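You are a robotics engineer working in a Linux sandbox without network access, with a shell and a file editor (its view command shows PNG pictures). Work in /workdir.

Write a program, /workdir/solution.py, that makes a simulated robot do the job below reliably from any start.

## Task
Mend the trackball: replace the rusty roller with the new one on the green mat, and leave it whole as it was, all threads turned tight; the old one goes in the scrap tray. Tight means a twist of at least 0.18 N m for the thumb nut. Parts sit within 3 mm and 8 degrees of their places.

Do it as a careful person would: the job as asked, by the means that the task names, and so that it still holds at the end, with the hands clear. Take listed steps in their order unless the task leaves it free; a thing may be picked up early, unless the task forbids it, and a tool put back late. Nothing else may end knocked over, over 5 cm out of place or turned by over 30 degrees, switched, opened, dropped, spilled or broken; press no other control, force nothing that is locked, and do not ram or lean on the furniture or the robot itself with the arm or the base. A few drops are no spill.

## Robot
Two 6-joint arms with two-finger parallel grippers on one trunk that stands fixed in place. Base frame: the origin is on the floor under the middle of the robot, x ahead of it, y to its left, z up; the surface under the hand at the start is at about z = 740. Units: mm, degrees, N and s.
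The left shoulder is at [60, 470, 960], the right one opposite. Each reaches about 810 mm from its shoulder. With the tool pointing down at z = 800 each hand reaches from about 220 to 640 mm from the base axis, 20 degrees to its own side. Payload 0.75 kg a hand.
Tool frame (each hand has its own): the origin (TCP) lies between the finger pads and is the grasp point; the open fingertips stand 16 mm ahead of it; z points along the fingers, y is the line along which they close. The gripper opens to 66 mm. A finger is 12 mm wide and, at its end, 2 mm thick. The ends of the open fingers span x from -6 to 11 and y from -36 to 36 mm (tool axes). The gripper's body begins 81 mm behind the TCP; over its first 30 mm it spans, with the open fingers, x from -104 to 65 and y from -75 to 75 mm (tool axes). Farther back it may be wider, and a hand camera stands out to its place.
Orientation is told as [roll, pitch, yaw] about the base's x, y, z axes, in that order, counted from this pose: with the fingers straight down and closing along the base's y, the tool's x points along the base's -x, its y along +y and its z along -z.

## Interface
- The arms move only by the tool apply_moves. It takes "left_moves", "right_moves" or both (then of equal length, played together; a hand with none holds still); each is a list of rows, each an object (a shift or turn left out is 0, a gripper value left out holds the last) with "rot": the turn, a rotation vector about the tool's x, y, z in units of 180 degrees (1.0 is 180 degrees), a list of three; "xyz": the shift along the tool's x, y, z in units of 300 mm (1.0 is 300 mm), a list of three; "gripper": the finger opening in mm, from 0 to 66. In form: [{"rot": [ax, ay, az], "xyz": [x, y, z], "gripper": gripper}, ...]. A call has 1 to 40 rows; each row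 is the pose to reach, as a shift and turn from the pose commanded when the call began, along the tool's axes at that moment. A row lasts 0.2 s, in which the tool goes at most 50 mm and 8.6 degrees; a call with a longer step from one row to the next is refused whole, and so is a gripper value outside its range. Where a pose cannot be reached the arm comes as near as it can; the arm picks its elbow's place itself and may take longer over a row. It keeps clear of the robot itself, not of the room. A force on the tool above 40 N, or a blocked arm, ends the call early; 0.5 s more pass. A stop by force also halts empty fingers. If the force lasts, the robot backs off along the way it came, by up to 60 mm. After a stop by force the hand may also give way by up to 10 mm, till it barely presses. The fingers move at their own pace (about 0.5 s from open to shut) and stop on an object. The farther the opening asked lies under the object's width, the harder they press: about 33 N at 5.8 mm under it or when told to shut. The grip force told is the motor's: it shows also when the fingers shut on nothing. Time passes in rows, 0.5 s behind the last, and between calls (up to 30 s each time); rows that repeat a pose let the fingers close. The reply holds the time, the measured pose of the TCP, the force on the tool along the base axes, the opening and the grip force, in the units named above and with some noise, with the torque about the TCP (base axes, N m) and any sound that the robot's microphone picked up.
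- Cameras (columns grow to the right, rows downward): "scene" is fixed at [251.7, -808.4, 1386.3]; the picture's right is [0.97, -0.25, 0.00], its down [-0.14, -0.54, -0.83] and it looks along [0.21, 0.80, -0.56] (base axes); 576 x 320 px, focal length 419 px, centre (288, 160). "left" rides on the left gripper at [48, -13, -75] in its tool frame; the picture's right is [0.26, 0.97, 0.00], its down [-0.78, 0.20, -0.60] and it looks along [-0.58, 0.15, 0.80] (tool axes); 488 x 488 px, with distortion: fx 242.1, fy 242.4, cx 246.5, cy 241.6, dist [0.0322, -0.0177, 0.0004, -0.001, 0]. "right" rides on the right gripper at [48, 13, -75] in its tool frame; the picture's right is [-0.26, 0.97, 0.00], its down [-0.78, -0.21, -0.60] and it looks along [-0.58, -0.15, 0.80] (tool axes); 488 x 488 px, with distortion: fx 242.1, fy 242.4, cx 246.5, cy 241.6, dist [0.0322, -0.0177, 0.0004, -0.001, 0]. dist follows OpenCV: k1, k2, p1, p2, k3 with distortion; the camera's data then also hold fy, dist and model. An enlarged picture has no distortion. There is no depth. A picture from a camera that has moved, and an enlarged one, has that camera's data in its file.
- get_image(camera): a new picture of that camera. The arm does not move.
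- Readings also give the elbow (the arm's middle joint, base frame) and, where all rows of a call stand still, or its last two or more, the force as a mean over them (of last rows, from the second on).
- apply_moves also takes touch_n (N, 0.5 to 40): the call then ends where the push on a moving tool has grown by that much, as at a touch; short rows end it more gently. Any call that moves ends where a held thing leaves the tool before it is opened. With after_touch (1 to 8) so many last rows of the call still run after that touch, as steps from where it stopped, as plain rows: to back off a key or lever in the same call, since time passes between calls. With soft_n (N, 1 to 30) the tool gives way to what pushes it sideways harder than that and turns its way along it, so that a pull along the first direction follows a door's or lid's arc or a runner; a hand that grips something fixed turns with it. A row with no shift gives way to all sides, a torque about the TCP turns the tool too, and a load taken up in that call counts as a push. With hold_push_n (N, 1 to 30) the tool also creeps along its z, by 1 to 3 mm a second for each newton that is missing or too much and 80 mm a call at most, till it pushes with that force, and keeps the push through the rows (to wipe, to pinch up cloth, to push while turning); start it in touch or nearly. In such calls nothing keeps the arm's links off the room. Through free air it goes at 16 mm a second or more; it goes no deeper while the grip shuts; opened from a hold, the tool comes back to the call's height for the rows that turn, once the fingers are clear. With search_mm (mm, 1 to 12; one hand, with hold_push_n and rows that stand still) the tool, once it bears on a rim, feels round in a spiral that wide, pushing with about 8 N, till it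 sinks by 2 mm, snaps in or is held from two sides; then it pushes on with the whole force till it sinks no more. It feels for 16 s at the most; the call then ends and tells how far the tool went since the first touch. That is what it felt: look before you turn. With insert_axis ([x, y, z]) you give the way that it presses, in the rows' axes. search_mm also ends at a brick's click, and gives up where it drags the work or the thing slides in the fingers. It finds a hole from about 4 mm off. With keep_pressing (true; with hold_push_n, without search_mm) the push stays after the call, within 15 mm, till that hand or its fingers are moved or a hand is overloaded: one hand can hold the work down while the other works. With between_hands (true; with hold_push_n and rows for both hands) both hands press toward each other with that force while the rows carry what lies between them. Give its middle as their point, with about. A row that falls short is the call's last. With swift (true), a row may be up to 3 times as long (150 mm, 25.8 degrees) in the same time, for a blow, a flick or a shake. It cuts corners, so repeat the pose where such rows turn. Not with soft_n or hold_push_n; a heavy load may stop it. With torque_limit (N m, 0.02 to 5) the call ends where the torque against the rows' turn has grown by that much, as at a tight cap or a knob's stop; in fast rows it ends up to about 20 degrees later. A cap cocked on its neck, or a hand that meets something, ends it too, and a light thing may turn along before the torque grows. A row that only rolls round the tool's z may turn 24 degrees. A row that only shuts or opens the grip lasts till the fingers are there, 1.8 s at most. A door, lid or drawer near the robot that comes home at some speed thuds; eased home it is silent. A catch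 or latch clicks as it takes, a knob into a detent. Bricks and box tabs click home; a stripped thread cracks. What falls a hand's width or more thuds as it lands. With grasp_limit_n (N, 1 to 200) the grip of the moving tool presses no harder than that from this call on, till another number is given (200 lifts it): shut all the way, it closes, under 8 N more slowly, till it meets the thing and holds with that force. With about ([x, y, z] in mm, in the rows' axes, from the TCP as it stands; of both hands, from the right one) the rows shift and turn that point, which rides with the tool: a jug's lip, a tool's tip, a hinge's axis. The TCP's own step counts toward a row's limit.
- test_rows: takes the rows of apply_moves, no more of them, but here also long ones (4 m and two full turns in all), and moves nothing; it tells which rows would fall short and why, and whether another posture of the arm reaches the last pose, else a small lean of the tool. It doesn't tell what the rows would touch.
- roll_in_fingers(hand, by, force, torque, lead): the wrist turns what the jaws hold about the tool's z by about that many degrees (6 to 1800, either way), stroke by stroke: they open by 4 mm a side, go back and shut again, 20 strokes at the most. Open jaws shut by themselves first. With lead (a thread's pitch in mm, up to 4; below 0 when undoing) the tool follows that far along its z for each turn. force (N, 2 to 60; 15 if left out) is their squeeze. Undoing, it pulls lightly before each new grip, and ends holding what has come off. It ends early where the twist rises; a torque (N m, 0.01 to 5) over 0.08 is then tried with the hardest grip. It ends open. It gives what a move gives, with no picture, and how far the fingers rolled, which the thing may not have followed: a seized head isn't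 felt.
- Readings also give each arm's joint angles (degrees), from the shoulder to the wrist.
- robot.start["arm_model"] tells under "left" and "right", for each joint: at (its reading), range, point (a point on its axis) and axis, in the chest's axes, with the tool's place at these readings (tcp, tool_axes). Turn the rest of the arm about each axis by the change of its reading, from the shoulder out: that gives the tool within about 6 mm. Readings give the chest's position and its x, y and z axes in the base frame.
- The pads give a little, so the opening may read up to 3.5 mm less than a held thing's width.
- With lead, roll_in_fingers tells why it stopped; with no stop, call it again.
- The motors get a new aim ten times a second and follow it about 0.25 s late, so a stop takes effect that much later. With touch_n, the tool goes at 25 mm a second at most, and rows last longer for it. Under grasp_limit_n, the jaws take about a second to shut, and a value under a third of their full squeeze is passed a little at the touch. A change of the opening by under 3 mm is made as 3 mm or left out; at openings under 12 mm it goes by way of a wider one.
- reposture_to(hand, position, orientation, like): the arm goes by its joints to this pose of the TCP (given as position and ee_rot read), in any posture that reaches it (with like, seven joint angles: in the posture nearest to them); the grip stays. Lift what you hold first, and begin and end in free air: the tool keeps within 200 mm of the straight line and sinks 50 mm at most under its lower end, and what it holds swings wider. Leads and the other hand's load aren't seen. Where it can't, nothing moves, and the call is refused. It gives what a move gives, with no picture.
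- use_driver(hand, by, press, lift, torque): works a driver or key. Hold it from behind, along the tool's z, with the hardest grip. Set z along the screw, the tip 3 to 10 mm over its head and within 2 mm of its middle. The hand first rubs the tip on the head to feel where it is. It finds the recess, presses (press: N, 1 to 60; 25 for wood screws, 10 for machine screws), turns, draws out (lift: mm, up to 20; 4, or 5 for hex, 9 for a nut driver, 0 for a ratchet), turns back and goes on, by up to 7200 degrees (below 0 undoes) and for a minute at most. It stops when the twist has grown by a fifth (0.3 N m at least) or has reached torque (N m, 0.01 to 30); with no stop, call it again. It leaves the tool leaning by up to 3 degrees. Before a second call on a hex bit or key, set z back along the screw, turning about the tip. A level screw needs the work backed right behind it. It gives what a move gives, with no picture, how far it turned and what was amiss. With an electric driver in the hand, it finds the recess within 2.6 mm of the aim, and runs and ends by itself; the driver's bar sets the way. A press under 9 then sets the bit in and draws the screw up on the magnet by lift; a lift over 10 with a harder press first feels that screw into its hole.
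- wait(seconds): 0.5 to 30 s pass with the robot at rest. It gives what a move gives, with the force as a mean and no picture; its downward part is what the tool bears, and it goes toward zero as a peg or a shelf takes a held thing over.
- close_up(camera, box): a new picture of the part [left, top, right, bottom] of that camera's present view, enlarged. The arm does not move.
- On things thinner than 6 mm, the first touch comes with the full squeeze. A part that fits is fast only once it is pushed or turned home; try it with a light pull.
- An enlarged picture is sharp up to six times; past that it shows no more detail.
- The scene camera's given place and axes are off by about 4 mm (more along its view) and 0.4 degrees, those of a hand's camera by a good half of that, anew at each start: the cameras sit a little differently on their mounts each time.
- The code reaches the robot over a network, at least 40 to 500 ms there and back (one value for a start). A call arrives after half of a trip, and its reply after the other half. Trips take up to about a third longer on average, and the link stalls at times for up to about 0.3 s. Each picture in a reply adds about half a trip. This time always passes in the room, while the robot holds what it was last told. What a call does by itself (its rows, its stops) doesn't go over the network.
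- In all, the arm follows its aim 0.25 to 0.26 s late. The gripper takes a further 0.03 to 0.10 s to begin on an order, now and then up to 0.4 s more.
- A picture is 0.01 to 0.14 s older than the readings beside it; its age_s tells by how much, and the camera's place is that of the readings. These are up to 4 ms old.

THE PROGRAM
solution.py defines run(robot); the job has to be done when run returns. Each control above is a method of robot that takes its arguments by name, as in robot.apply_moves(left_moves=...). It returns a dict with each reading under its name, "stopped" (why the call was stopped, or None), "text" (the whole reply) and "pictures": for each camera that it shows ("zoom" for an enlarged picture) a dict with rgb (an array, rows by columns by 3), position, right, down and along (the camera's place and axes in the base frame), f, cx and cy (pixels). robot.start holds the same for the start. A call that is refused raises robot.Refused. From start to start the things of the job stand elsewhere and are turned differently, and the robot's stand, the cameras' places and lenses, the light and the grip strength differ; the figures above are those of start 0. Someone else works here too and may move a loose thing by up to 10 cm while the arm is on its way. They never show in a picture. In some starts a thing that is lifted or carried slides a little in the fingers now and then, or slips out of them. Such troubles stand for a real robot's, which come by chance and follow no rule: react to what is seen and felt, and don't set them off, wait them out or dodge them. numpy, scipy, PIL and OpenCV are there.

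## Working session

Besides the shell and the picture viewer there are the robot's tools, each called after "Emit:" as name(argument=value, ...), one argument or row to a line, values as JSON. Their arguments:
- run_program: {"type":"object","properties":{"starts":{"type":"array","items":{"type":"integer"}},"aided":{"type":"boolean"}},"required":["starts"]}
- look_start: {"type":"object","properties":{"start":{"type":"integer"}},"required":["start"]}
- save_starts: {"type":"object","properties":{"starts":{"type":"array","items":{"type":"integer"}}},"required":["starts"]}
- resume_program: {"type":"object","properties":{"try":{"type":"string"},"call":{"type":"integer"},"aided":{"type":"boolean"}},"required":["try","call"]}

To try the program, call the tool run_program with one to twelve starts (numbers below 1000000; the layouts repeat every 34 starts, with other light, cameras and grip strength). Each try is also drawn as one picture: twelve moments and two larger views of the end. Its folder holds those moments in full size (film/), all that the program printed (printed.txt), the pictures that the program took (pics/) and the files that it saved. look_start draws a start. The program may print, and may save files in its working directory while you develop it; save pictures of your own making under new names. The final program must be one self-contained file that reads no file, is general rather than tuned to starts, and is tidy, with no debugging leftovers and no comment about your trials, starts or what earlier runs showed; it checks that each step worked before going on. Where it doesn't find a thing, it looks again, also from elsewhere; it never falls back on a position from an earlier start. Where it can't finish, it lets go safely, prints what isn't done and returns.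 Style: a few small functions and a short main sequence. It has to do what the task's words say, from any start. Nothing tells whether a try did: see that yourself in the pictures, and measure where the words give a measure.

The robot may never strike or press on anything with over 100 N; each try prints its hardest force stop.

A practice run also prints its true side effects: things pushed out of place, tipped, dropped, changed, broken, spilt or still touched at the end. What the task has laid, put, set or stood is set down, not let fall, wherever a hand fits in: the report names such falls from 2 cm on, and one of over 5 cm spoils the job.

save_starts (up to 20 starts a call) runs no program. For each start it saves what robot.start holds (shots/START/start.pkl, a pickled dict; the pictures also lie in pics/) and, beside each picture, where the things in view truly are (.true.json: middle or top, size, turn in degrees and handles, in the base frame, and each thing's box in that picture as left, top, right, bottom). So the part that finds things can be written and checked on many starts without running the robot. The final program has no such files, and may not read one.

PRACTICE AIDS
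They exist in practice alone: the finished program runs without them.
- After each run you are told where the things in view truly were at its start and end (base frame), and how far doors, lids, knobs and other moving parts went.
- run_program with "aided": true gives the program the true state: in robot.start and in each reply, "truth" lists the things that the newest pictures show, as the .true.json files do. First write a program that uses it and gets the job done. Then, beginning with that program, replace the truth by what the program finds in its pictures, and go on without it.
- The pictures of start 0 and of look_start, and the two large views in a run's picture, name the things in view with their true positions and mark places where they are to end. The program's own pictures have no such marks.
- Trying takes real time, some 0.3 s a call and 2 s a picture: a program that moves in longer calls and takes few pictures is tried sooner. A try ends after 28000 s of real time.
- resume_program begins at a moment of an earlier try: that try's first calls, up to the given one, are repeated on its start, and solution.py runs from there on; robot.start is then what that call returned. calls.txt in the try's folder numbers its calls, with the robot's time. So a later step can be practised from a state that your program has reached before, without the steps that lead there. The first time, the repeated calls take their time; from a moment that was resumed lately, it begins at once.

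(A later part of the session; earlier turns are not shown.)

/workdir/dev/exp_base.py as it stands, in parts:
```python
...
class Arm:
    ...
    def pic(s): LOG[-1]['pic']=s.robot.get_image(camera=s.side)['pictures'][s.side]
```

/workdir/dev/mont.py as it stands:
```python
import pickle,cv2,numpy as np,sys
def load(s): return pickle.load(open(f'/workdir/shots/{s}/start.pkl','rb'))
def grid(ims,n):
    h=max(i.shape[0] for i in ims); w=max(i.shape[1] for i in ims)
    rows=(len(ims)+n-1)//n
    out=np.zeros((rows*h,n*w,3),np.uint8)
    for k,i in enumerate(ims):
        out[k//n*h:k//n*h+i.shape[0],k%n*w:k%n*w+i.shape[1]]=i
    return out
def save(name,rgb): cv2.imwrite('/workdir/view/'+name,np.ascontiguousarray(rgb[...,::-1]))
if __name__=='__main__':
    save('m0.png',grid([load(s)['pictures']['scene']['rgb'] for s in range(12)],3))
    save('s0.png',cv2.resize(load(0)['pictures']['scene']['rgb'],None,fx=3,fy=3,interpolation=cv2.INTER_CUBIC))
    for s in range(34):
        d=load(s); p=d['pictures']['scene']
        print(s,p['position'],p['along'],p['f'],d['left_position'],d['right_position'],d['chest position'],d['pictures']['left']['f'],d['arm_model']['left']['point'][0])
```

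View /workdir/view/a.png

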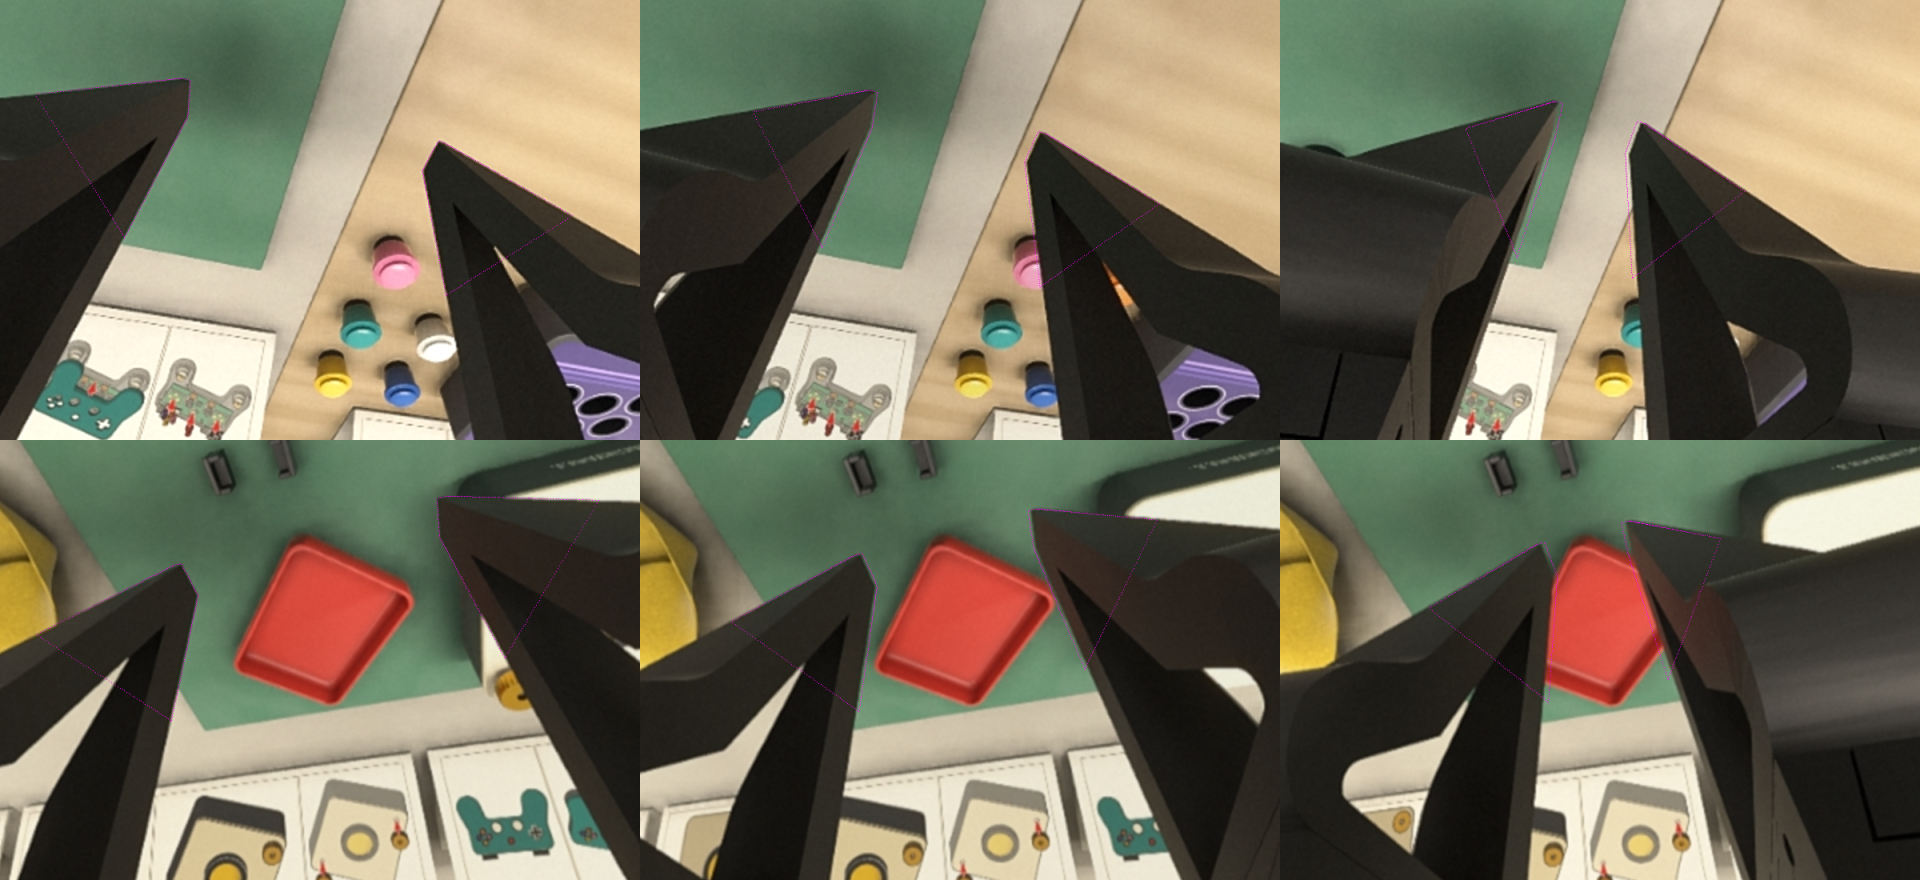

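```bash
mkdir -p /workdir/src && cd /workdir/src && cat > 10_geom.py <<'E'
"""Mend the trackball: open it, swap the rusty roller for the new one and close it again.

Lengths are in mm and angles in degrees. Poses are 4 x 4 matrices in the mat frame, whose origin
is the middle of the mat's top, with x away from the robot and z up. Each arm calibrates itself
from the outlines of the mat and of its own fingers in the pictures of its hand camera.
"""
from collections import namedtuple

import cv2
import numpy as np
from numpy.linalg import inv, norm
from scipy.ndimage import gaussian_filter1d
from scipy.spatial.transform import Rotation


class Trouble(Exception):
    """A step did not work."""


# ---------------------------------------------------------------- poses

DOWN = np.diag([-1.0, 1.0, -1.0])
UP = np.array([0.0, 0.0, 1.0])


def rot(vector):
    return cv2.Rodrigues(np.radians(np.asarray(vector, float)))[0]


def rotvec(matrix):
    return Rotation.from_matrix(matrix).as_rotvec(degrees=True)


def pose(place=(0, 0, 0), axes=np.eye(3)):
    matrix = np.eye(4)
    matrix[:3, :3], matrix[:3, 3] = axes, place
    return matrix


def flat(x, y, z=0.0, yaw=0.0):
    return pose((x, y, z), rot(UP * yaw))


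def apply(frame, points):
    return np.asarray(points, float) @ frame[:3, :3].T + frame[:3, 3]


def nudge(frame, step):
    """Shift a pose by step[:3] and turn it about its own origin by step[3:]."""
    return pose(frame[:3, 3] + step[:3], rot(step[3:]) @ frame[:3, :3])


def gap(goal, frame):
    """The step that nudges frame onto goal."""
    return np.r_[goal[:3, 3] - frame[:3, 3], rotvec(goal[:3, :3] @ frame[:3, :3].T)]


def lifted(frame, height):
    return pose(UP * height) @ frame


def heading(vector):
    return np.degrees(np.arctan2(vector[1], vector[0]))


def wrap(angle, period=360):
    return (angle + period / 2) % period - period / 2


def twists(axes, pivots, point):
    """Steps of a pose at point for one degree about each axis, as columns."""
    return np.vstack([np.radians(np.cross(axes, point - pivots)).T, np.transpose(axes)])


def free_twists(frame, point):
    """Steps of a pose at point for a shift along and a turn about each axis of frame."""
    shifts = np.vstack([frame[:3, :3], np.zeros((3, 3))])
    return np.hstack([shifts, twists(frame[:3, :3].T, frame[:3, 3], point)])


E
cat > 20_shapes.py <<'E'
# ---------------------------------------------------------------- colours and shapes

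def green(c):
    return (c[..., 1] > 1.2 * c[..., 0] + 4) & (c[..., 1] > 45) & (c[..., 1] > 0.9 * c[..., 2])


def pale(c):
    return (c.min(-1) > 0.62 * c.max(-1)) & (c[..., 0] > 85) & ~green(c)


def dark(c):
    return c.max(-1) < 110


def black(c):
    return c.max(-1) < 70


def gold(c):
    return (c[..., 2] < 0.6 * c[..., 0]) & (c[..., 1] > 0.55 * c[..., 0]) & (c[..., 0] > 70)


# A convex solid whose outline shows as a rise of the weighted colours from inside to outside.
Solid = namedtuple("Solid", "corners spacing weights inside outside")


def lathe(profile, x=0.0, y=0.0, count=72):
    """Corners of an upright round solid with the given (radius, height) profile."""
    angle = (np.arange(count) + 0.5) * 2 * np.pi / count
    return np.vstack([np.c_[x + r * np.cos(angle), y + r * np.sin(angle), np.full(count, z)] for r, z in profile])


def slab(half_x, half_y, profile):
    """Corners of a box whose upright edges are rounded with the given profile."""
    corners = lathe(profile)
    corners[:, :2] += np.sign(corners[:, :2]) * ([half_x, half_y] - corners[:, 0].max())
    return corners


def placed(frame, solids):
    return [solid._replace(corners=apply(frame, solid.corners)) for solid in solids]


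TABLE_HEIGHT = 740.0
MAT_HALF, MAT_THICKNESS = np.array([135.0, 290.0]), 6.5
TIP = 16.3
FINGER_END = np.array([(-1.88, 32.94, TIP), (8.18, 32.94, TIP), (8.18, 35.04, TIP),
                       (-13.6, 36.06, -17.4), (15.12, 48.73, -17.4)])
FINGERS = [Solid(FINGER_END * (1, side, 1), 1, (1, 1, 1), black, lambda c: c.max(-1) > 80) for side in (1, -1)]
MAT = [Solid(slab(*MAT_HALF, [(0.1, -MAT_THICKNESS), (0.1, 0)]), 6, (1, 0, 0), green, pale)]
COVER = [Solid(slab(65, 65, [(12, -2.1), (12, -0.8), (11.2, 0)]), 3, (-1, 0, 0), pale, lambda c: green(c) | dark(c)),
         Solid(lathe([(28.6, 0), (28.6, 8.2)]), 2, (1, 0, 0), dark, pale)]


E
cat > 30_picture.py <<'E'
# ---------------------------------------------------------------- pictures

Fit = namedtuple("Fit", "pose information pull hits")


def outline(solid, eye):
    """Points along a convex solid's outline as seen from an eye above it, and their tangents."""
    shadow = (solid.corners[:, :2] - eye[:2]) / np.maximum(eye[2] - solid.corners[:, 2:], 1)
    ring = solid.corners[cv2.convexHull(shadow.astype(np.float32), returnPoints=False)[:, 0]]
    sides = np.roll(ring, -1, 0) - ring
    starts = np.r_[0, np.cumsum(norm(sides, axis=1))]
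    along = np.arange(0, starts[-1], solid.spacing)
    side = np.searchsorted(starts, along, "right") - 1
    tangents = sides[side] / norm(sides[side], axis=1, keepdims=True)
    return ring[side] + tangents * (along - starts[side])[:, None], tangents


class Picture:
    """A camera's picture. told is the camera's pose as read, camera the best estimate of it."""

    def __init__(self, data):
        self.rgb = data["rgb"].astype(np.float32)
        self.focal = np.array([data["f"], data.get("fy", data["f"])])
        self.centre = np.array([data["cx"], data["cy"]]) - 0.5
        self.dist = np.array(data.get("dist", np.zeros(5)), float)
        axes = Rotation.from_matrix(np.array([data["right"], data["down"], data["along"]]).T)
        self.told = self.camera = pose(data["position"], axes.as_matrix())

    def pixels(self, points, camera=None):
        local = apply(inv(self.camera if camera is None else camera), points)
        x, y = (np.clip(local[..., i] / np.maximum(local[..., 2], 1), -1.25, 1.25) for i in (0, 1))
        k1, k2, p1, p2, k3 = self.dist
        r = x * x + y * y
        swell = 1 + r * (k1 + r * (k2 + r * k3))
        bent = [x * swell + 2 * p1 * x * y + p2 * (r + 2 * x * x), y * swell + p1 * (r + 2 * y * y) + 2 * p2 * x * y]
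        return np.stack(bent, -1) * self.focal + self.centre

    def shows(self, pixels, margin=4):
        return ((pixels > margin) & (pixels < np.array(self.rgb.shape[1::-1]) - 1 - margin)).all(-1)

    def colours(self, pixels):
        pixels = pixels.astype(np.float32)
        return cv2.remap(self.rgb, pixels[..., 0], pixels[..., 1], cv2.INTER_LINEAR)

    def edges(self, solid, camera, reach):
        """Outline points with a fitting edge within reach pixels, those edges and their normals."""
        points, tangents = outline(solid, camera[:3, 3])
        pixels = self.pixels(points, camera)
        along = self.pixels(points + 0.1 * tangents, camera) - pixels
        along /= norm(along, axis=1, keepdims=True) + 1e-12
        normals = np.c_[-along[:, 1], along[:, 0]]
        offsets = np.arange(-reach - 3, reach + 3.1, 0.5)
        line = pixels[:, None] + normals[:, None] * offsets[:, None]
        colours = sum(self.colours(line + along[:, None] * k) for k in (-1, 0, 1)) / 3
        rise = gaussian_filter1d((colours / 255) ** 2.2 @ np.array(solid.weights, float), 1.5, axis=1, order=1)
        before, here, after = rise[:, 5:-7], rise[:, 6:-6], rise[:, 7:-5]
        fitting = solid.inside(colours[:, :-12]) & solid.outside(colours[:, 12:]) & self.shows(line[:, 6:-6])
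        fitting &= (here >= before) & (here > after) & (here > 0.002)
        best = np.arange(len(points)), np.argmax(here * fitting, 1)
        fine = 0.25 * (before - after)[best] / np.minimum((before - 2 * here + after)[best], -1e-9)
        found = pixels + normals * (offsets[best[1] + 6] + fine)[:, None]
        keep = fitting[best]
        return points[keep], found[keep], normals[keep]

    def fit(self, solids, camera_at, spread, reaches):
        """Find the step, of prior covariance spread, for which camera_at(step) sees the solids' edges."""
        step, prior = np.zeros(6), inv(spread)
        for reach in reaches:
            parts = [self.edges(solid, camera_at(step), reach) for solid in solids]
            points, found, normals = (np.concatenate(part) for part in zip(*parts))
            scale = reach / 6
            for _ in range(3):
                miss, *moved = (((self.pixels(points, camera_at(step + d)) - found) * normals).sum(1)
                                for d in np.vstack([np.zeros(6), 1e-3 * np.eye(6)]))
                slopes = (np.array(moved) - miss) / 1e-3
                weighted = slopes / (scale ** 2 + miss ** 2) / 3
                information, pull = weighted @ slopes.T, -weighted @ miss
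                change = np.linalg.solve(information + prior, pull - prior @ step)
                step = step + change
        close = np.split(np.abs(miss) < 1, np.cumsum([len(part[0]) for part in parts])[:-1])
        return Fit(step, information, pull - information @ change, np.array([c.sum() for c in close]))

    def fit_camera(self, solids, guess, spread, reaches):
        fit = self.fit(solids, lambda step: nudge(guess, step), spread, reaches)
        return fit._replace(pose=nudge(guess, fit.pose))

    def fit_thing(self, solids, guess, slack, reaches=(8, 4, 2)):
        """The pose of a thing, which may differ from guess by about slack in each of its six ways."""
        level = pose(axes=guess[:3, :3])
        fit = self.fit(placed(level, solids), lambda step: level @ inv(nudge(guess, step)) @ self.camera,
                       np.diag(np.square(slack)) + 1e-6 * np.eye(6), reaches)
        return fit._replace(pose=nudge(guess, fit.pose))


E
cat > 40_arm.py <<'E'
# ---------------------------------------------------------------- arms

JOINTS = [0, 1, 3, 4, 5, 6]
SHOULDER, ELBOW, WRIST, ROLL = 1, 2, 4, 5
CAMERA_PLACE = {"left": (47.55, -12.56), "right": (47.55, 12.56)}


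class Model:
    """An arm's geometry, and its errors as learnt from pictures.

    The errors are, six each: joint offsets, joint sag, joint gains, camera mount and robot base.
    """

    SPREAD = np.r_[[3] * 6, [0.7] * 6, [0.2] * 6, [3] * 3, [0.3] * 3, 20, 20, 5, 0.2, 0.2, 3]
    SCATTER = np.diag(np.square([0.2] * 3 + [0.04] * 3))

    def __init__(self, start, side, base):
        data, chest = start["arm_model"][side], np.array(start["chest position"])
        self.home, self.limits = np.array(data["at"])[JOINTS], np.array(data["range"])[JOINTS]
        self.pivots, axes = np.array(data["point"])[JOINTS] + chest, np.array(data["axis"])[JOINTS]
        self.axes = axes / norm(axes, axis=1, keepdims=True)
        self.tool = pose(data["tcp"] + chest, rot(rotvec(np.transpose(data["tool_axes"]))))
        told = Picture(start["pictures"][side]).told
        self.mount = inv(self.tool) @ told
        self.mount[:2, 3] = CAMERA_PLACE[side]
        self.told_shift = self.tool @ self.mount @ inv(told)
        self.base, self.errors, self.trim = base, np.zeros(30), np.zeros(6)
        self.covariance = np.diag(self.SPREAD ** 2)
        self.sightings = []

    def chain(self, joints):
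        """The TCP, joint axes and pivots of the faultless arm, in the robot's base frame."""
        frame, axes, pivots = np.eye(4), [], []
        for axis, pivot, angle in zip(self.axes, self.pivots, joints - self.home):
            axes.append(frame[:3, :3] @ axis)
            pivots.append(apply(frame, pivot))
            turn = rot(axis * angle)
            frame = frame @ pose(pivot - turn @ pivot, turn)
        return frame @ self.tool, np.array(axes), np.array(pivots)

    def features(self, joints):
        """How much each joint truly turns for a unit of its offset, its sag and its gain."""
        tcp, axes, pivots = self.chain(joints)
        levers = np.cross(axes, tcp[:3, 3] - pivots)[:, 2] / 500
        return np.hstack([np.eye(6), np.diag(levers), np.diag(np.sin(np.radians(joints - self.home)))])

    def true_base(self):
        return nudge(np.eye(4), self.errors[24:]) @ self.base

    def true_mount(self):
        return nudge(self.mount, self.errors[18:24])

    def true_chain(self, joints):
        """The TCP, joint axes and pivots where they truly are, in the mat frame."""
        tcp, axes, pivots = self.chain(joints + self.features(joints) @ self.errors[:18])
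        base = self.true_base()
        return nudge(base @ tcp, self.trim), axes @ base[:3, :3].T, apply(base, pivots)

    def camera(self, joints):
        """The camera's pose and its slopes by the errors; without joints, on a hand that points down."""
        slopes = np.zeros((6, 30))
        tcp, axes, pivots = (pose(axes=DOWN), None, None) if joints is None else self.true_chain(joints)
        camera = tcp @ self.true_mount()
        slopes[:, 18:24] = np.kron(np.eye(2), tcp[:3, :3])
        if joints is not None:
            slopes[:, :18] = twists(axes, pivots, camera[:3, 3]) @ self.features(joints)
            slopes[:, 24:] = free_twists(pose(self.errors[24:27]), camera[:3, 3])
        return camera, slopes

    def sight(self, picture, solids, joints):
        """Fit the camera to solids of known place, within what the model allows."""
        guess, slopes = self.camera(joints)
        spread = slopes @ self.covariance @ slopes.T + 4 * self.SCATTER
        doubt = np.sqrt(np.diag(spread)) @ [1, 1, 1, 3, 3, 3]
        return picture.fit_camera(solids, guess, spread, [r for r in (50, 35, 24, 16, 10) if r < doubt] + [6, 3, 2])

    def learn(self, joints, fit):
        """Refit the errors to all sightings; what is left of the newest one becomes the trim."""
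        soften = inv(np.eye(6) + fit.information @ self.SCATTER)
        self.sightings.append((joints, fit.pose, soften @ fit.information, soften @ fit.pull))
        self.trim = np.zeros(6)
        for _ in range(6):
            system, wanted = np.diag(self.SPREAD ** -2), -self.errors / self.SPREAD ** 2
            for seen_at, seen, information, pull in self.sightings:
                camera, slopes = self.camera(seen_at)
                left_over = information @ gap(seen, camera) + pull
                system += slopes.T @ information @ slopes
                wanted += slopes.T @ left_over
            self.covariance = inv(system)
            change = self.covariance @ wanted
            self.errors = self.errors + change
            if norm(change) < 0.3:
                break
        if joints is not None:
            trim = self.SCATTER @ (left_over - information @ slopes @ change)
            self.trim = free_twists(pose(camera[:3, 3]), self.true_chain(joints)[0][:3, 3]) @ trim


def solve(chain, goal, joints):
    """Joint angles near the given ones at which chain puts the TCP at goal, or None."""
    for _ in range(40):
        tcp, axes, pivots = chain(joints)
        change = np.linalg.lstsq(twists(axes, pivots, tcp[:3, 3]), gap(goal, tcp), rcond=None)[0]
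        largest = np.abs(change).max()
        joints = joints + change * min(1, 15 / (largest + 1e-9))
        if largest < 0.01:
            return joints
    return None


class Arm:
    """One arm, moved in the mat frame by where its hand truly is."""

    def __init__(self, robot, side, base):
        self.robot, self.side = robot, side
        self.model = Model(robot.start, side, base)
        self.read(robot.start)
        self.order = self.joints + self.slack(self.joints, 0)

    def read(self, reply):
        self.reply, self.width = reply, reply[self.side + "_width"]
        axes = Rotation.from_euler("xyz", reply[self.side + "_ee_rot"], degrees=True).as_matrix() @ DOWN
        rough = np.array(reply[self.side + "_joint angles"])[JOINTS]
        tcp, *frame = self.model.chain(rough)
        weights = np.array([0.5] * 3 + [1] * 3)
        system = np.vstack([twists(*frame, tcp[:3, 3]) * weights[:, None], np.eye(6)])
        miss = gap(pose(reply[self.side + "_position"], axes), tcp) * weights
        self.joints = rough + np.linalg.lstsq(system, np.r_[miss, np.zeros(6)], rcond=None)[0]

    @property
    def tcp(self):
        return self.model.true_chain(self.joints)[0]

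    def look(self, landmarks):
        """Take a picture and improve the model from the landmarks in it."""
        picture = Picture(self.robot.get_image(camera=self.side)["pictures"][self.side])
        model = self.model
        self.joints = solve(model.chain, model.told_shift @ picture.told @ inv(model.mount), self.joints)
        picture.located = model.sight(picture, landmarks, self.joints)
        if picture.located.hits.sum() > 15:
            model.learn(self.joints, picture.located)
        picture.camera = model.camera(self.joints)[0]
        return picture

    def slack(self, joints, sense):
        """How far the order must lead the joints to lower (1), hold (0) or raise (-1) the shoulder."""
        pivots = self.model.chain(joints)[2]
        lever = norm((pivots[WRIST] - pivots[SHOULDER])[:2]) / 510
        return np.eye(6)[SHOULDER] * lever * (1.15 * sense - 1.55)

    def send(self, orders, grips=(), **options):
        """Play joint orders as rows, with finger openings for the first of them."""
        origin = inv(self.model.chain(self.order)[0])
        rows = []
        for order in orders:
            step = origin @ self.model.chain(order)[0]
            rows.append({"xyz": (step[:3, 3] / 300).tolist(), "rot": (rotvec(step[:3, :3]) / 180).tolist()})
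        for row, grip in zip(rows, grips):
            row["gripper"] = float(grip)
        self.read(self.robot.apply_moves(**{self.side + "_moves": rows}, **options))
        self.order = orders[-1]

    def reset_order(self):
        """Give the motors an absolute order that holds the arm where it is."""
        order = self.joints + self.slack(self.joints, 0)
        tcp = self.model.chain(order)[0]
        angles = Rotation.from_matrix(tcp[:3, :3] @ DOWN).as_euler("xyz", degrees=True)
        self.read(self.robot.reposture_to(hand=self.side, position=tcp[:3, 3].tolist(), orientation=angles.tolist(),
                                          like=np.insert(order, 2, 0).tolist()))
        self.order = order

    def move(self, goal, pace=25, grip=None, **options):
        """Go straight to goal, pace mm a row."""
        start = self.tcp
        step = gap(goal, start)
        count = int(max(norm(step[:3]) / pace, norm(step[3:]) / 7)) + 1
        joints, orders, sense = self.joints, [], 0
        for share in np.arange(1, count + 1) / count:
            ahead = solve(self.model.true_chain, nudge(start, step * share), joints)
            if ahead is None:
                raise Trouble("a place is out of reach")
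            sense = np.clip(sense + (ahead - joints)[SHOULDER] / 0.1, -1, 1)
            orders.append(ahead + self.slack(ahead, sense))
            joints = ahead
        orders += [orders[-1], joints + self.slack(joints, 0.3 * sense)]
        for first in range(0, len(orders), 40):
            self.send(orders[first:first + 40], [] if grip is None else [grip], **options)

    def settle(self, goal, sideways=0.6, upright=1.2, tries=14):
        """Coax the sticking joints until the fingertips are at goal; tell whether they got there."""
        tips = pose((0, 0, TIP))
        weights, costs = np.array([3, 3, 0.8, 1.2, 1.2, 2]), np.diag([3, 2, 1, 1, 1, 0.5])
        lead = 0
        for _ in range(tries):
            tcp, *frame = self.model.true_chain(self.joints)
            miss = gap(goal @ tips, tcp @ tips)
            if norm(miss[:2]) < sideways and abs(miss[2]) < upright and np.abs(miss[3:]).max() < 1.2:
                return True
            system = np.vstack([twists(*frame, (tcp @ tips)[:3, 3]) * weights[:, None], costs])
            change = np.linalg.lstsq(system, np.r_[miss * weights, np.zeros(6)], rcond=None)[0]
            order = self.order + 0.8 * change
            if abs(change[SHOULDER]) < upright / 14:
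                lead = 0
            else:
                lead = change[SHOULDER] + (0.7 * lead if lead * change[SHOULDER] > 0 else 0)
            order[SHOULDER] = self.joints[SHOULDER] + lead
            self.send([order + self.slack(order, np.sign(lead))] * 2 + [order + self.slack(order, 0)])
        return False


E
cat > 50_find.py <<'E'
# ---------------------------------------------------------------- finding things

def grid(low, high, cell, height=0.0):
    """Points of a level raster, rows along x and columns along y."""
    x, y = np.meshgrid(np.arange(low[0], high[0], cell), np.arange(low[1], high[1], cell), indexing="ij")
    return np.stack([x, y, np.full(x.shape, height)], -1)


def find_mat(pictures):
    """The mat's rough pose in the base frame: the rectangle that holds the most green."""
    cell = 5
    points = grid((100, -600), (800, 700), cell, TABLE_HEIGHT + MAT_THICKNESS)
    votes = np.zeros(points.shape[:2], np.float32)
    for name, data in pictures.items():
        picture = Picture(data)
        colours = picture.colours(picture.pixels(points))
        votes += (green(colours) - 0.7 * pale(colours)) * (1 if name == "scene" else 0.3)
    window, best = grid((-330, -330), (331, 331), cell), (0, None)
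    for yaw in range(-30, 31, 2):
        inside = (np.abs(window @ rot(UP * yaw))[..., :2] < MAT_HALF).all(-1).astype(np.float32)
        score = cv2.filter2D(votes, -1, inside / inside.sum(), borderType=cv2.BORDER_CONSTANT)
        if score.max() > best[0]:
            best = score.max(), flat(*points.reshape(-1, 3)[score.argmax()], yaw)
    return best[1] if best[0] > 0.15 else None


E
cat > ../dev/build.sh <<'E'
#!/bin/bash
# build.sh [extra files...] -> solution.py ; also dev/lib.py
cd /workdir; cat src/[0-9]*.py > dev/lib.py; cat dev/lib.py "$@" > solution.py; python3 -c "import ast;ast.parse(open('solution.py').read())"
E
chmod +x ../dev/build.sh; ../dev/build.sh; cd ../dev; cat > t13.py <<'E'
from lib import *
import mont,json,time
np.set_printoptions(precision=1,suppress=True,linewidth=200)
def truth(s):
    d=json.load(open(f'/workdir/shots/{s}/pics/000_scene.true.json'))
    return {e['name']:e for v in d.values() if isinstance(v,list) for e in v if 'centre' in e}
for s in range(34):
    st=mont.load(s); t=time.time(); M=find_mat(st['pictures']); tr=truth(s)['green mat']['centre']
    o=f"{s} {M[:2,3]-tr[:2]} {heading(M[:3,0]):.0f}"
    for side in('left','right'):
        m=Model(st,side,inv(M)); p=Picture(st['pictures'][side])
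        f=m.sight(p,FINGERS,None); m.learn(None,f); g=m.sight(p,MAT,m.home); c0=m.camera(m.home)[0]; m.learn(m.home,g)
        o+=f" | {f.hits} {g.hits} {gap(m.camera(m.home)[0],c0)}"
    print(o,round(time.time()-t,1))
E
python3 t13.py
```

```text
0 [-5. -5.] 0 | [4 3] [121] [ -4.2  -8.1 -10.2   2.7  -2.8  -1.1] | [2 3] [130] [ 2.  -9.   4.1 -1.1  2.1 -2.8] 0.3
1 [-10. -10.] 0 | [4 2] [105] [ -8.5 -12.1  -2.   -2.3   0.8   2. ] | [4 2] [81] [ -1.7 -12.4  -2.9  -0.5   1.8  -2.8] 0.3
2 [5. 0.] 0 | [5 4] [116] [ 8.8  1.1  2.3 -2.3  2.7  2.5] | [4 4] [68] [ 4.6  4.6  6.9  1.9 -0.4  2.1] 0.3
3 [  0. -10.] 0 | [4 3] [154] [  1.8 -10.2  -5.6   2.5  -1.5  -3.2] | [3 3] [129] [  3.2 -10.3  -0.2   0.8   1.2  -2.6] 0.3
4 [5. 0.] 0 | [4 1] [138] [ 4.2  1.   3.2 -1.4  1.4 -3.1] | [4 5] [137] [ 1.6  2.9 -5.   0.5 -2.   2.2] 0.3
5 [5. 0.] 0 | [4 3] [138] [ 5.   1.1 -3.3 -0.7 -1.7 -4.1] | [3 3] [119] [ 9.4  4.2 -2.8  1.8  0.8 -4.8] 0.4
6 [0. 0.] 0 | [6 8] [116] [-1.2 -7.1 -2.5  2.6 -2.8 -0.5] | [3 4] [122] [-1.9  1.6 -6.1  0.3 -1.9  1.5] 0.4
7 [ 0. -5.] 0 | [3 4] [172] [ 0.4 -2.5  1.  -1.7  0.4 -3.3] | [3 5] [100] [-2.1 -5.  -4.8 -2.1 -2.1  5.7] 0.4
8 [0. 0.] 0 | [3 4] [125] [5.  1.9 0.4 1.  3.4 0.9] | [3 3] [119] [ 3.7  1.3 -0.1  0.1 -0.6 -1.6] 0.4
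9 [  5. -10.] 0 | [3 4] [122] [  6.6 -10.    3.3   0.1  -0.1  -1.2] | [4 4] [104] [ 5.9 -8.7  0.3  1.5  0.8 -1.3] 0.4
10 [ 0. -5.] 0 | [2 4] [96] [ 4.2 -1.   0.6 -5.6  1.5 -0.5] | [5 4] [136] [-3.3  0.2  1.2  2.4 -0.5 -2.6] 0.4
11 [-15.  15.] 0 | [4 4] [148] [-11.   19.3  -1.1  -0.2   2.6   0.8] | [5 3] [154] [-10.9  12.3  -1.2  -0.7   1.1   0.4] 0.4
12 [ -5. -10.] 0 | [4 4] [85] [-1.1 -9.5 -1.8 -0.7  0.3 -5.1] | [0 5] [149] [ -6.6 -10.5   3.7   2.    2.1   1. ] 0.4
13 [-5. -5.] 0 | [5 3] [151] [ 0.1 -9.3 -4.3 -0.7 -0.4  1.3] | [2 3] [114] [-8.2 -1.8 -2.   2.  -1.5  3.3] 0.4
14 [  0. -10.] 0 | [4 4] [186] [ 7.7 -5.5 -2.   0.4  2.2  2.1] | [8 1] [69] [  3.7 -12.6   0.3   0.3   0.7   1.2] 0.4
15 [ -5. -15.] 0 | [3 4] [147] [ -0.9 -15.3   0.8  -0.6   2.2   3.3] | [4 5] [69] [  2.5 -12.8   0.1  -0.5   0.7   1.4] 0.4
16 [ 0. -5.] 0 | [4 3] [132] [ 6.2  0.9 -0.5  1.4  1.1 -1.6] | [4 4] [80] [ 5.5  3.4 -6.1 -3.1 -4.6  4.8] 0.4
17 [5. 5.] 0 | [5 3] [147] [ 7.3 -6.6 -3.8  1.3 -4.8  2.7] | [2 4] [138] [ 6.4  3.6 -5.6 -0.8 -1.5  2.4] 0.4
18 [  5. -10.] 0 | [3 5] [131] [  6.6 -12.6   1.2  -1.3   1.    3.7] | [1 3] [110] [-2.9 -2.2  0.8  0.3 -3.   3. ] 0.4
19 [ 0. -5.] 0 | [5 4] [114] [ 1.4 -6.2 -1.5 -2.1  1.3  2.7] | [5 2] [114] [-4.4 -0.9  0.8  3.8  0.1 -0.2] 0.4
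20 [-5.  0.] 0 | [5 2] [117] [-4.5 -5.3 -2.6  1.1 -1.8  1.1] | [4 4] [61] [-4.  -1.8 -0.5  0.1  2.  -2.2] 0.4
21 [ -5. -15.] 0 | [4 4] [102] [ -2.9 -15.1  -2.5  -1.4   0.7   4.1] | [8 4] [108] [ -4.3 -10.8  -3.2   0.6  -2.6  -1.5] 0.4
22 [ 0. -5.] 0 | [4 4] [104] [-1.2 -5.9 -1.2 -0.7 -0.  -0.1] | [5 3] [154] [-0.9 -1.8 -2.2  0.3 -1.  -0.3] 0.4
23 [-10. -10.] 0 | [5 2] [140] [ -9.7 -10.3   0.   -2.6   0.6   1. ] | [3 3] [90] [-10.5 -12.8   0.    0.    0.9   3.2] 0.4
24 [ -5. -15.] 0 | [1 3] [146] [ -6.9 -14.1  -0.2   4.   -2.8  -2.2] | [5 3] [139] [ -3.2 -16.3  -1.8   0.3   2.2  -0.5] 0.4
25 [-5.  0.] 0 | [3 2] [138] [-0.3  4.1  3.4 -1.   2.9 -0.1] | [5 3] [141] [-5.5  5.   2.9  2.2  2.  -4.8] 0.4
26 [ 0. -5.] 0 | [3 4] [151] [ 3.9 -7.4 -3.7  3.1 -2.1  0.4] | [2 3] [75] [ 1.5 -4.5 -2.1 -1.3  0.4  0.5] 0.4
27 [-5.  0.] 0 | [5 3] [182] [-4.7  1.4  6.  -3.8  1.8  1.6] | [4 1] [131] [-9.6 -1.9  7.4  3.3  1.5  0.4] 0.4
28 [-5.  5.] 0 | [1 4] [124] [-4.3  7.9 -2.6  1.2  0.6  0.5] | [2 5] [143] [-3.2 -0.4 -1.7 -0.2  1.8  3.2] 0.3
29 [ 0. -5.] 0 | [6 4] [147] [ 3.7 -1.7 -0.8 -1.3  2.5 -0.4] | [3 4] [72] [ 1.5  2.9 -7.1 -2.7 -3.2  0.8] 0.4
30 [10. -5.] 0 | [6 4] [110] [17.3 -3.6 -3.1  1.6  2.  -3.8] | [4 3] [130] [10.9 -0.8 -3.8  0.4  0.6 -3.8] 0.3
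31 [-5.  5.] 0 | [4 1] [120] [-4.7  7.4  2.4  1.2  2.  -2.4] | [2 5] [129] [-2.7 -0.8  0.3  1.8  3.4 -0.3] 0.3
32 [-5. 10.] 0 | [3 2] [137] [-1.3 11.1  1.2  0.   1.6  2.3] | [3 4] [101] [ 3.1  6.7 -3.6 -1.2  2.3 -3.3] 0.3
33 [0. 5.] 0 | [3 3] [122] [-0.6  5.2 -4.3  0.4 -2.4 -4.2] | [6 5] [134] [ 4.7 -0.7 -3.3  2.5  2.2 -1. ] 0.3
```

```bash
cd /workdir && python3 - <<'E'
p='src/20_shapes.py'; s=open(p).read()
s=s.replace("FINGERS = [Solid(FINGER_END * (1, side, 1), 1,","FINGERS = [Solid(FINGER_END * (-1, side, -1), 1,")
open(p,'w').write(s)
p='src/40_arm.py'; s=open(p).read()
s=s.replace('''    def slack(self''','''    def hand(self, tips, yaw, lean=0.0):
        """The TCP pose with the fingertips at tips, pointing down or leaning just enough to reach."""
        pivots = self.model.true_chain(self.joints)[2]
        length, out = norm(self.tcp[:3, 3] - pivots[WRIST]) + TIP, np.asarray(tips) - pivots[SHOULDER]
        axis = np.cross(out, UP) / norm(out[:2])
        while lean < 60 and norm(out + rot(axis * lean) @ UP * length) > WRIST_REACH:
            lean += 0.5
        return pose(tips, rot(axis * lean) @ rot(UP * yaw) @ DOWN) @ pose((0, 0, -TIP))

    def slack(self''').replace('CAMERA_PLACE = {','WRIST_REACH = 590\nCAMERA_PLACE = {')
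open(p,'w').write(s)
E
cat > dev/devtools.py <<'E'
import pickle, os, sys, time as _time, traceback
np.set_printoptions(precision=1, suppress=True, linewidth=200)
class Spy:
    def __init__(s, robot):
        s.r=robot; s.start=robot.start; s.Refused=robot.Refused; s.log=[]; s.n=0
    def __getattr__(s, name):
        def call(**kw):
            r=getattr(s.r,name)(**kw); s.n+=1; s.log.append((name,kw,r)); return r
        return call
    def dump(s): pickle.dump((s.start,s.log),open('log.pkl','wb'))
    def truth(s,*words):
        for name,kw,r in s.log[::-1]:
            if r.get('truth'):
                t=r['truth']; t=t if isinstance(t,list) else [e for v in t.values() if isinstance(v,list) for e in v]
                return [(e['name'],e['centre'],e['yaw'],e['tilt']) for e in t if 'tilt' in e and any(w in e['name'] for w in words)]
def state(a,tag=''):
    r=a.reply; T=a.tcp
    print(tag,'#',a.robot.n,'tip',apply(T,(0,0,TIP)),'rot',Rotation.from_matrix(T[:3,:3]@DOWN).as_euler('zyx',degrees=True)[::-1],'w',a.width,'g',r[a.side+'_grasp_force'],'F',r[a.side+'_wrist_force'],'M',r[a.side+'_moment'],r['stopped'] or '',[l for l in r['text'].split('\n') if not l.startswith(('left','right','chest','time','stopped'))] or '')
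def save_models(name,**arms):
    pickle.dump({k:(a.model.__dict__,a.order) for k,a in arms.items()},open(name,'wb'))
def load_arm(robot,side,path):
    a=Arm.__new__(Arm); a.robot=robot; a.side=side; a.model=Model.__new__(Model); d,a.order=pickle.loads(path)[side]; a.model.__dict__.update(d); a.read(robot.start); return a
def run(robot):
    spy=Spy(robot)
    try: experiment(spy)
    except Exception: traceback.print_exc(file=sys.stdout)
    spy.dump()
E
cat > dev/e1.py <<'E'
def experiment(robot):
    base=inv(find_mat(robot.start['pictures']))
    L=Arm(robot,'left',base); R=Arm(robot,'right',base)
    marks=MAT+placed(flat(30,0,50.5),COVER)
    for a in (L,R):
        a.model.learn(None,a.model.sight(Picture(robot.start['pictures'][a.side]),FINGERS,None)); a.look(MAT); state(a); a.reset_order(); state(a,'reset')
    R.move(R.hand((-60,-380,230),0))
    for p,y in [((-40,100,170),-10),((0,80,130),-90),((-20,0,110),20),((-10,40,100),-50)]:
        G=L.hand(p,y); L.move(G); a=L.tcp; e=gap(G,a); pic=L.look(marks); print('miss',e,'jump',gap(L.tcp,a),pic.located.hits,L.model.trim)
    print(L.model.errors.reshape(5,6))
    rng=np.random.default_rng(1)
    for i in range(10):
        G=L.hand(np.array([0,40,110])+rng.uniform(-25,25,3),rng.uniform(-90,0)); n=robot.n; L.move(G); e=gap(G,L.tcp); ok=L.settle(G); e2=gap(G,L.tcp); n=robot.n-n
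        L.read(robot.wait(seconds=.5)); print(e,ok,n,e2,gap(G,L.tcp)[:3])
    print(robot.test_rows(left_moves=[dict(xyz=[-2,0,0])])['text'])
    G=L.hand((-18,48,78),-45); L.move(G,grip=40); L.settle(G); pic=L.look(marks); print(pic.located.hits,L.model.trim)
    G=L.hand((-18,48,54),-45); L.move(G,pace=6); print(L.settle(G)); state(L); pic=L.look(marks); print(pic.located.hits,L.model.trim)
    save_models('m1.pkl',left=L,right=R); print('saved at',robot.n)
    print(robot.truth('nut','case'))
    for i in range(4):
        L.read(robot.roll_in_fingers(hand='left',by=-360,force=30,torque=.5,lead=-1)); state(L)
        robot.get_image(camera='left'); print(robot.truth('nut','case'))
        if L.width<28: break
E
dev/build.sh dev/devtools.py dev/e1.py
```

```text
(no output)
```

Emit:
run_program(
  starts=[9],
  aided=true,
)

```text
start 9: the program ran to its end; ended at 171 s after 94 calls; force stops 0; side effects: ball nut is still touched; picture: runs/007_start9/film.png
truly, at the start (base frame, mm): roller middle [332.0, 104.0, 753.0], turned 31.0 degrees; yellow ball middle [445.0, 130.0, 786.0], turned -90.0 degrees; trackball cover middle [445.0, 130.0, 799.0], turned -90.0 degrees; thumb nut middle [397.0, 178.0, 804.0], turned -90.0 degrees; thumb nut middle [493.0, 82.0, 804.0], turned -90.0 degrees; scrap tray top [485.0, -44.0, 751.0], turned 122.0 degrees; scrap tray middle [485.0, -44.0, 758.0], turned 122.0 degrees; trackball case middle [445.0, 130.0, 777.0], turned -90.0 degrees; green mat middle [415.0, 130.0, 751.0], turned -90.0 degrees; yellow cloth middle [403.0, -297.0, 759.0], its own corners [[445.0, -399.0, 741.0], [428.0, -291.0, 741.0], [294.0, -209.0, 742.0], [481.0, -293.0, 742.0]], 25% lying open; gamepad leaflet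 middle [719.0, 240.0, 873.0], turned -90.0 degrees; trackball leaflet middle [719.0, -195.0, 873.0], turned -90.0 degrees; pink arcade button middle [505.0, 510.0, 756.0], turned 90.0 degrees
truly, at the end (base frame, mm): roller middle [333.0, 103.0, 754.0], turned 31.0 degrees; yellow ball middle [445.0, 130.0, 786.0], turned -90.0 degrees; trackball cover middle [445.0, 130.0, 799.0], turned -90.0 degrees; thumb nut middle [397.0, 178.0, 804.0], turned 64.0 degrees; scrap tray top [485.0, -44.0, 751.0], turned 122.0 degrees; trackball case middle [445.0, 130.0, 777.0], turned -90.0 degrees; green mat middle [415.0, 130.0, 751.0], turned -90.0 degrees; yellow cloth middle [403.0, -297.0, 759.0], its own corners [[445.0, -399.0, 741.0], [428.0, -291.0, 741.0], [294.0, -209.0, 742.0], [481.0, -293.0, 742.0]], 25% lying open; scrap tray middle [485.0, -44.0, 758.0], turned 122.0 degrees; gamepad leaflet middle [719.0, 240.0, 873.0], turned -90.0 degrees; pocket spray middle [305.0, -507.0, 783.0], turned -90.0 degrees; trackball leaflet middle [719.0, -195.0, 873.0], turned -90.0 degrees; yellow arcade button middle [649.0, 510.0, 756.0], turned 90.0 degrees; white arcade button middle [577.0, 578.0, 756.0], turned 90.0 degrees
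# 4 tip [ -67.6 -179.9  227. ] rot [ 0.8  1.  -1.4] w 66.0 g 0.3 F [4.6, 5.5, 1.6] M [0.09, -0.02, -0.02]  
miss [-0.3  0.2 -1.   0.2  0.2 -0.1] jump [-0.6  0.5  0.4 -0.  -0.  -0.1] [75 91 27] [-0.  -0.1  0.  -0.   0.   0. ]
miss [ 3.3 -1.5  1.2 -0.3 -0.5 -0.3] jump [ 0.7  1.1 -0.8 -0.  -0.   0. ] [124 138  99] [ 0.1 -0.  -0.1 -0.  -0.   0. ]
miss [ 1.2 -2.3  0.5 -0.3 -0.1  0.1] jump [ 0.8 -0.6 -0.  -0.2 -0.1  0.1] [58 95 86] [ 0.  -0.1 -0.  -0.   0.   0. ]
miss [ 0.8  0.4  2.1 -0.3 -0.2 -0.1] jump [ 0.2  0.5 -0.3  0.1 -0.   0. ] [46 72 99] [ 0.  0. -0.  0.  0.  0.]
[[  0.4  -0.6   0.2  -0.4  -0.4  -1.3]
 [  0.   -0.3  -0.2   0.   -0.    0. ]
 [  0.    0.   -0.    0.    0.   -0. ]
 [ -0.   -1.1  -4.   -0.2   0.4  -0.2]
 [  5.5 -10.1   0.2  -0.1   0.1   0.3]]
[ 1.4  0.3  1.6 -0.2 -0.2  0.2] True 4 [-0.1 -0.1  1.1 -0.   0.1 -0.2] [ 0.3 -0.3  0.9]
[ 1.4 -2.8  2.9 -0.5 -0.4 -0.2] True 4 [ 0.2  0.1  0.8  0.  -0.1  0. ] [-0.   0.1  0.7]
[ 1.7 -2.7 -1.  -0.3 -0.2  0.1] True 3 [ 0.1 -0.4 -0.8  0.2  0.3  0.1] [ 0.  -0.1 -1.1]
[ 1.   0.7  1.9 -0.1  0.1  0.1] True 6 [-0.1 -0.2  0.7 -0.1 -0.  -0.1] [-0.5 -0.2  0. ]
[ 2.2 -3.   1.8 -0.5 -0.4 -0.1] True 3 [ 0.2 -0.4  0.8  0.2  0.1 -0.2] [ 0.1 -0.2  0.5]
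[ 3.  -1.3  1.1 -0.2 -0.3  0.1] True 12 [-0.1 -0.2 -0.3  0.   0.2  0. ] [-0.2 -0.1 -0.6]
[ 0.3  0.3  1.6  0.  -0.1  0.2] True 5 [ 0.5 -0.2  0.7 -0.  -0.  -0.1] [ 0.3 -0.1  0.4]
[ 1.2 -1.4  1.7 -0.3 -0.4 -0.1] True 5 [ 0.1 -0.2  0.1 -0.  -0.   0.3] [-0.1  0.  -0. ]
[ 3.  -1.5  0.  -0.2 -0.2  0.5] False 15 [ 0.1  0.3 -0.5  0.1  0.2 -0. ] [ 0.1  0.3 -0.5]
[-0.1 -0.1  1.3 -0.1 -0.2  0. ] True 2 [ 0.1  0.   1.2 -0.2 -0.   0. ] [ 0.3 -0.1  1.4]
left hand would fall short: row 1 (row 1: the arm is stretched; short by 419.0 mm and 0.0 degrees; no clear posture reaches the last pose from here)
[26 39 98] [ 0.1 -0.  -0.1  0.  -0.   0. ]
True
 # 91 tip [-18.6  48.1  54.4] rot [ -0.1   0.  -45.1] w 40.0 g 0.1 F [-2.9, 1.8, -1.3] M [0.07, -0.03, -0.1]  
[13 26 97] [ 0.1  0.1 -0.2  0.  -0.   0. ]
saved at 92
[('thumb nut', [397.0, 178.0, 804.0], -90.0, 0), ('thumb nut', [493.0, 82.0, 804.0], -90.0, 0), ('trackball case', [445.0, 130.0, 777.0], -90.0, 0)]
 # 93 tip [-17.1  46.5  54.8] rot [ -0.3   0.  133.2] w 23.8 g 33.4 F [-3.4, 3.6, 0.2] M [-0.11, -0.38, -0.03] the arm has no room for the strokes ['fingers rolled: -153.0', 'strokes: 5']
[('thumb nut', [397.0, 178.0, 804.0], 64.0, 0), ('thumb nut', [493.0, 82.0, 804.0], -90.0, 0), ('trackball case', [445.0, 130.0, 777.0], -90.0, 0)]
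```

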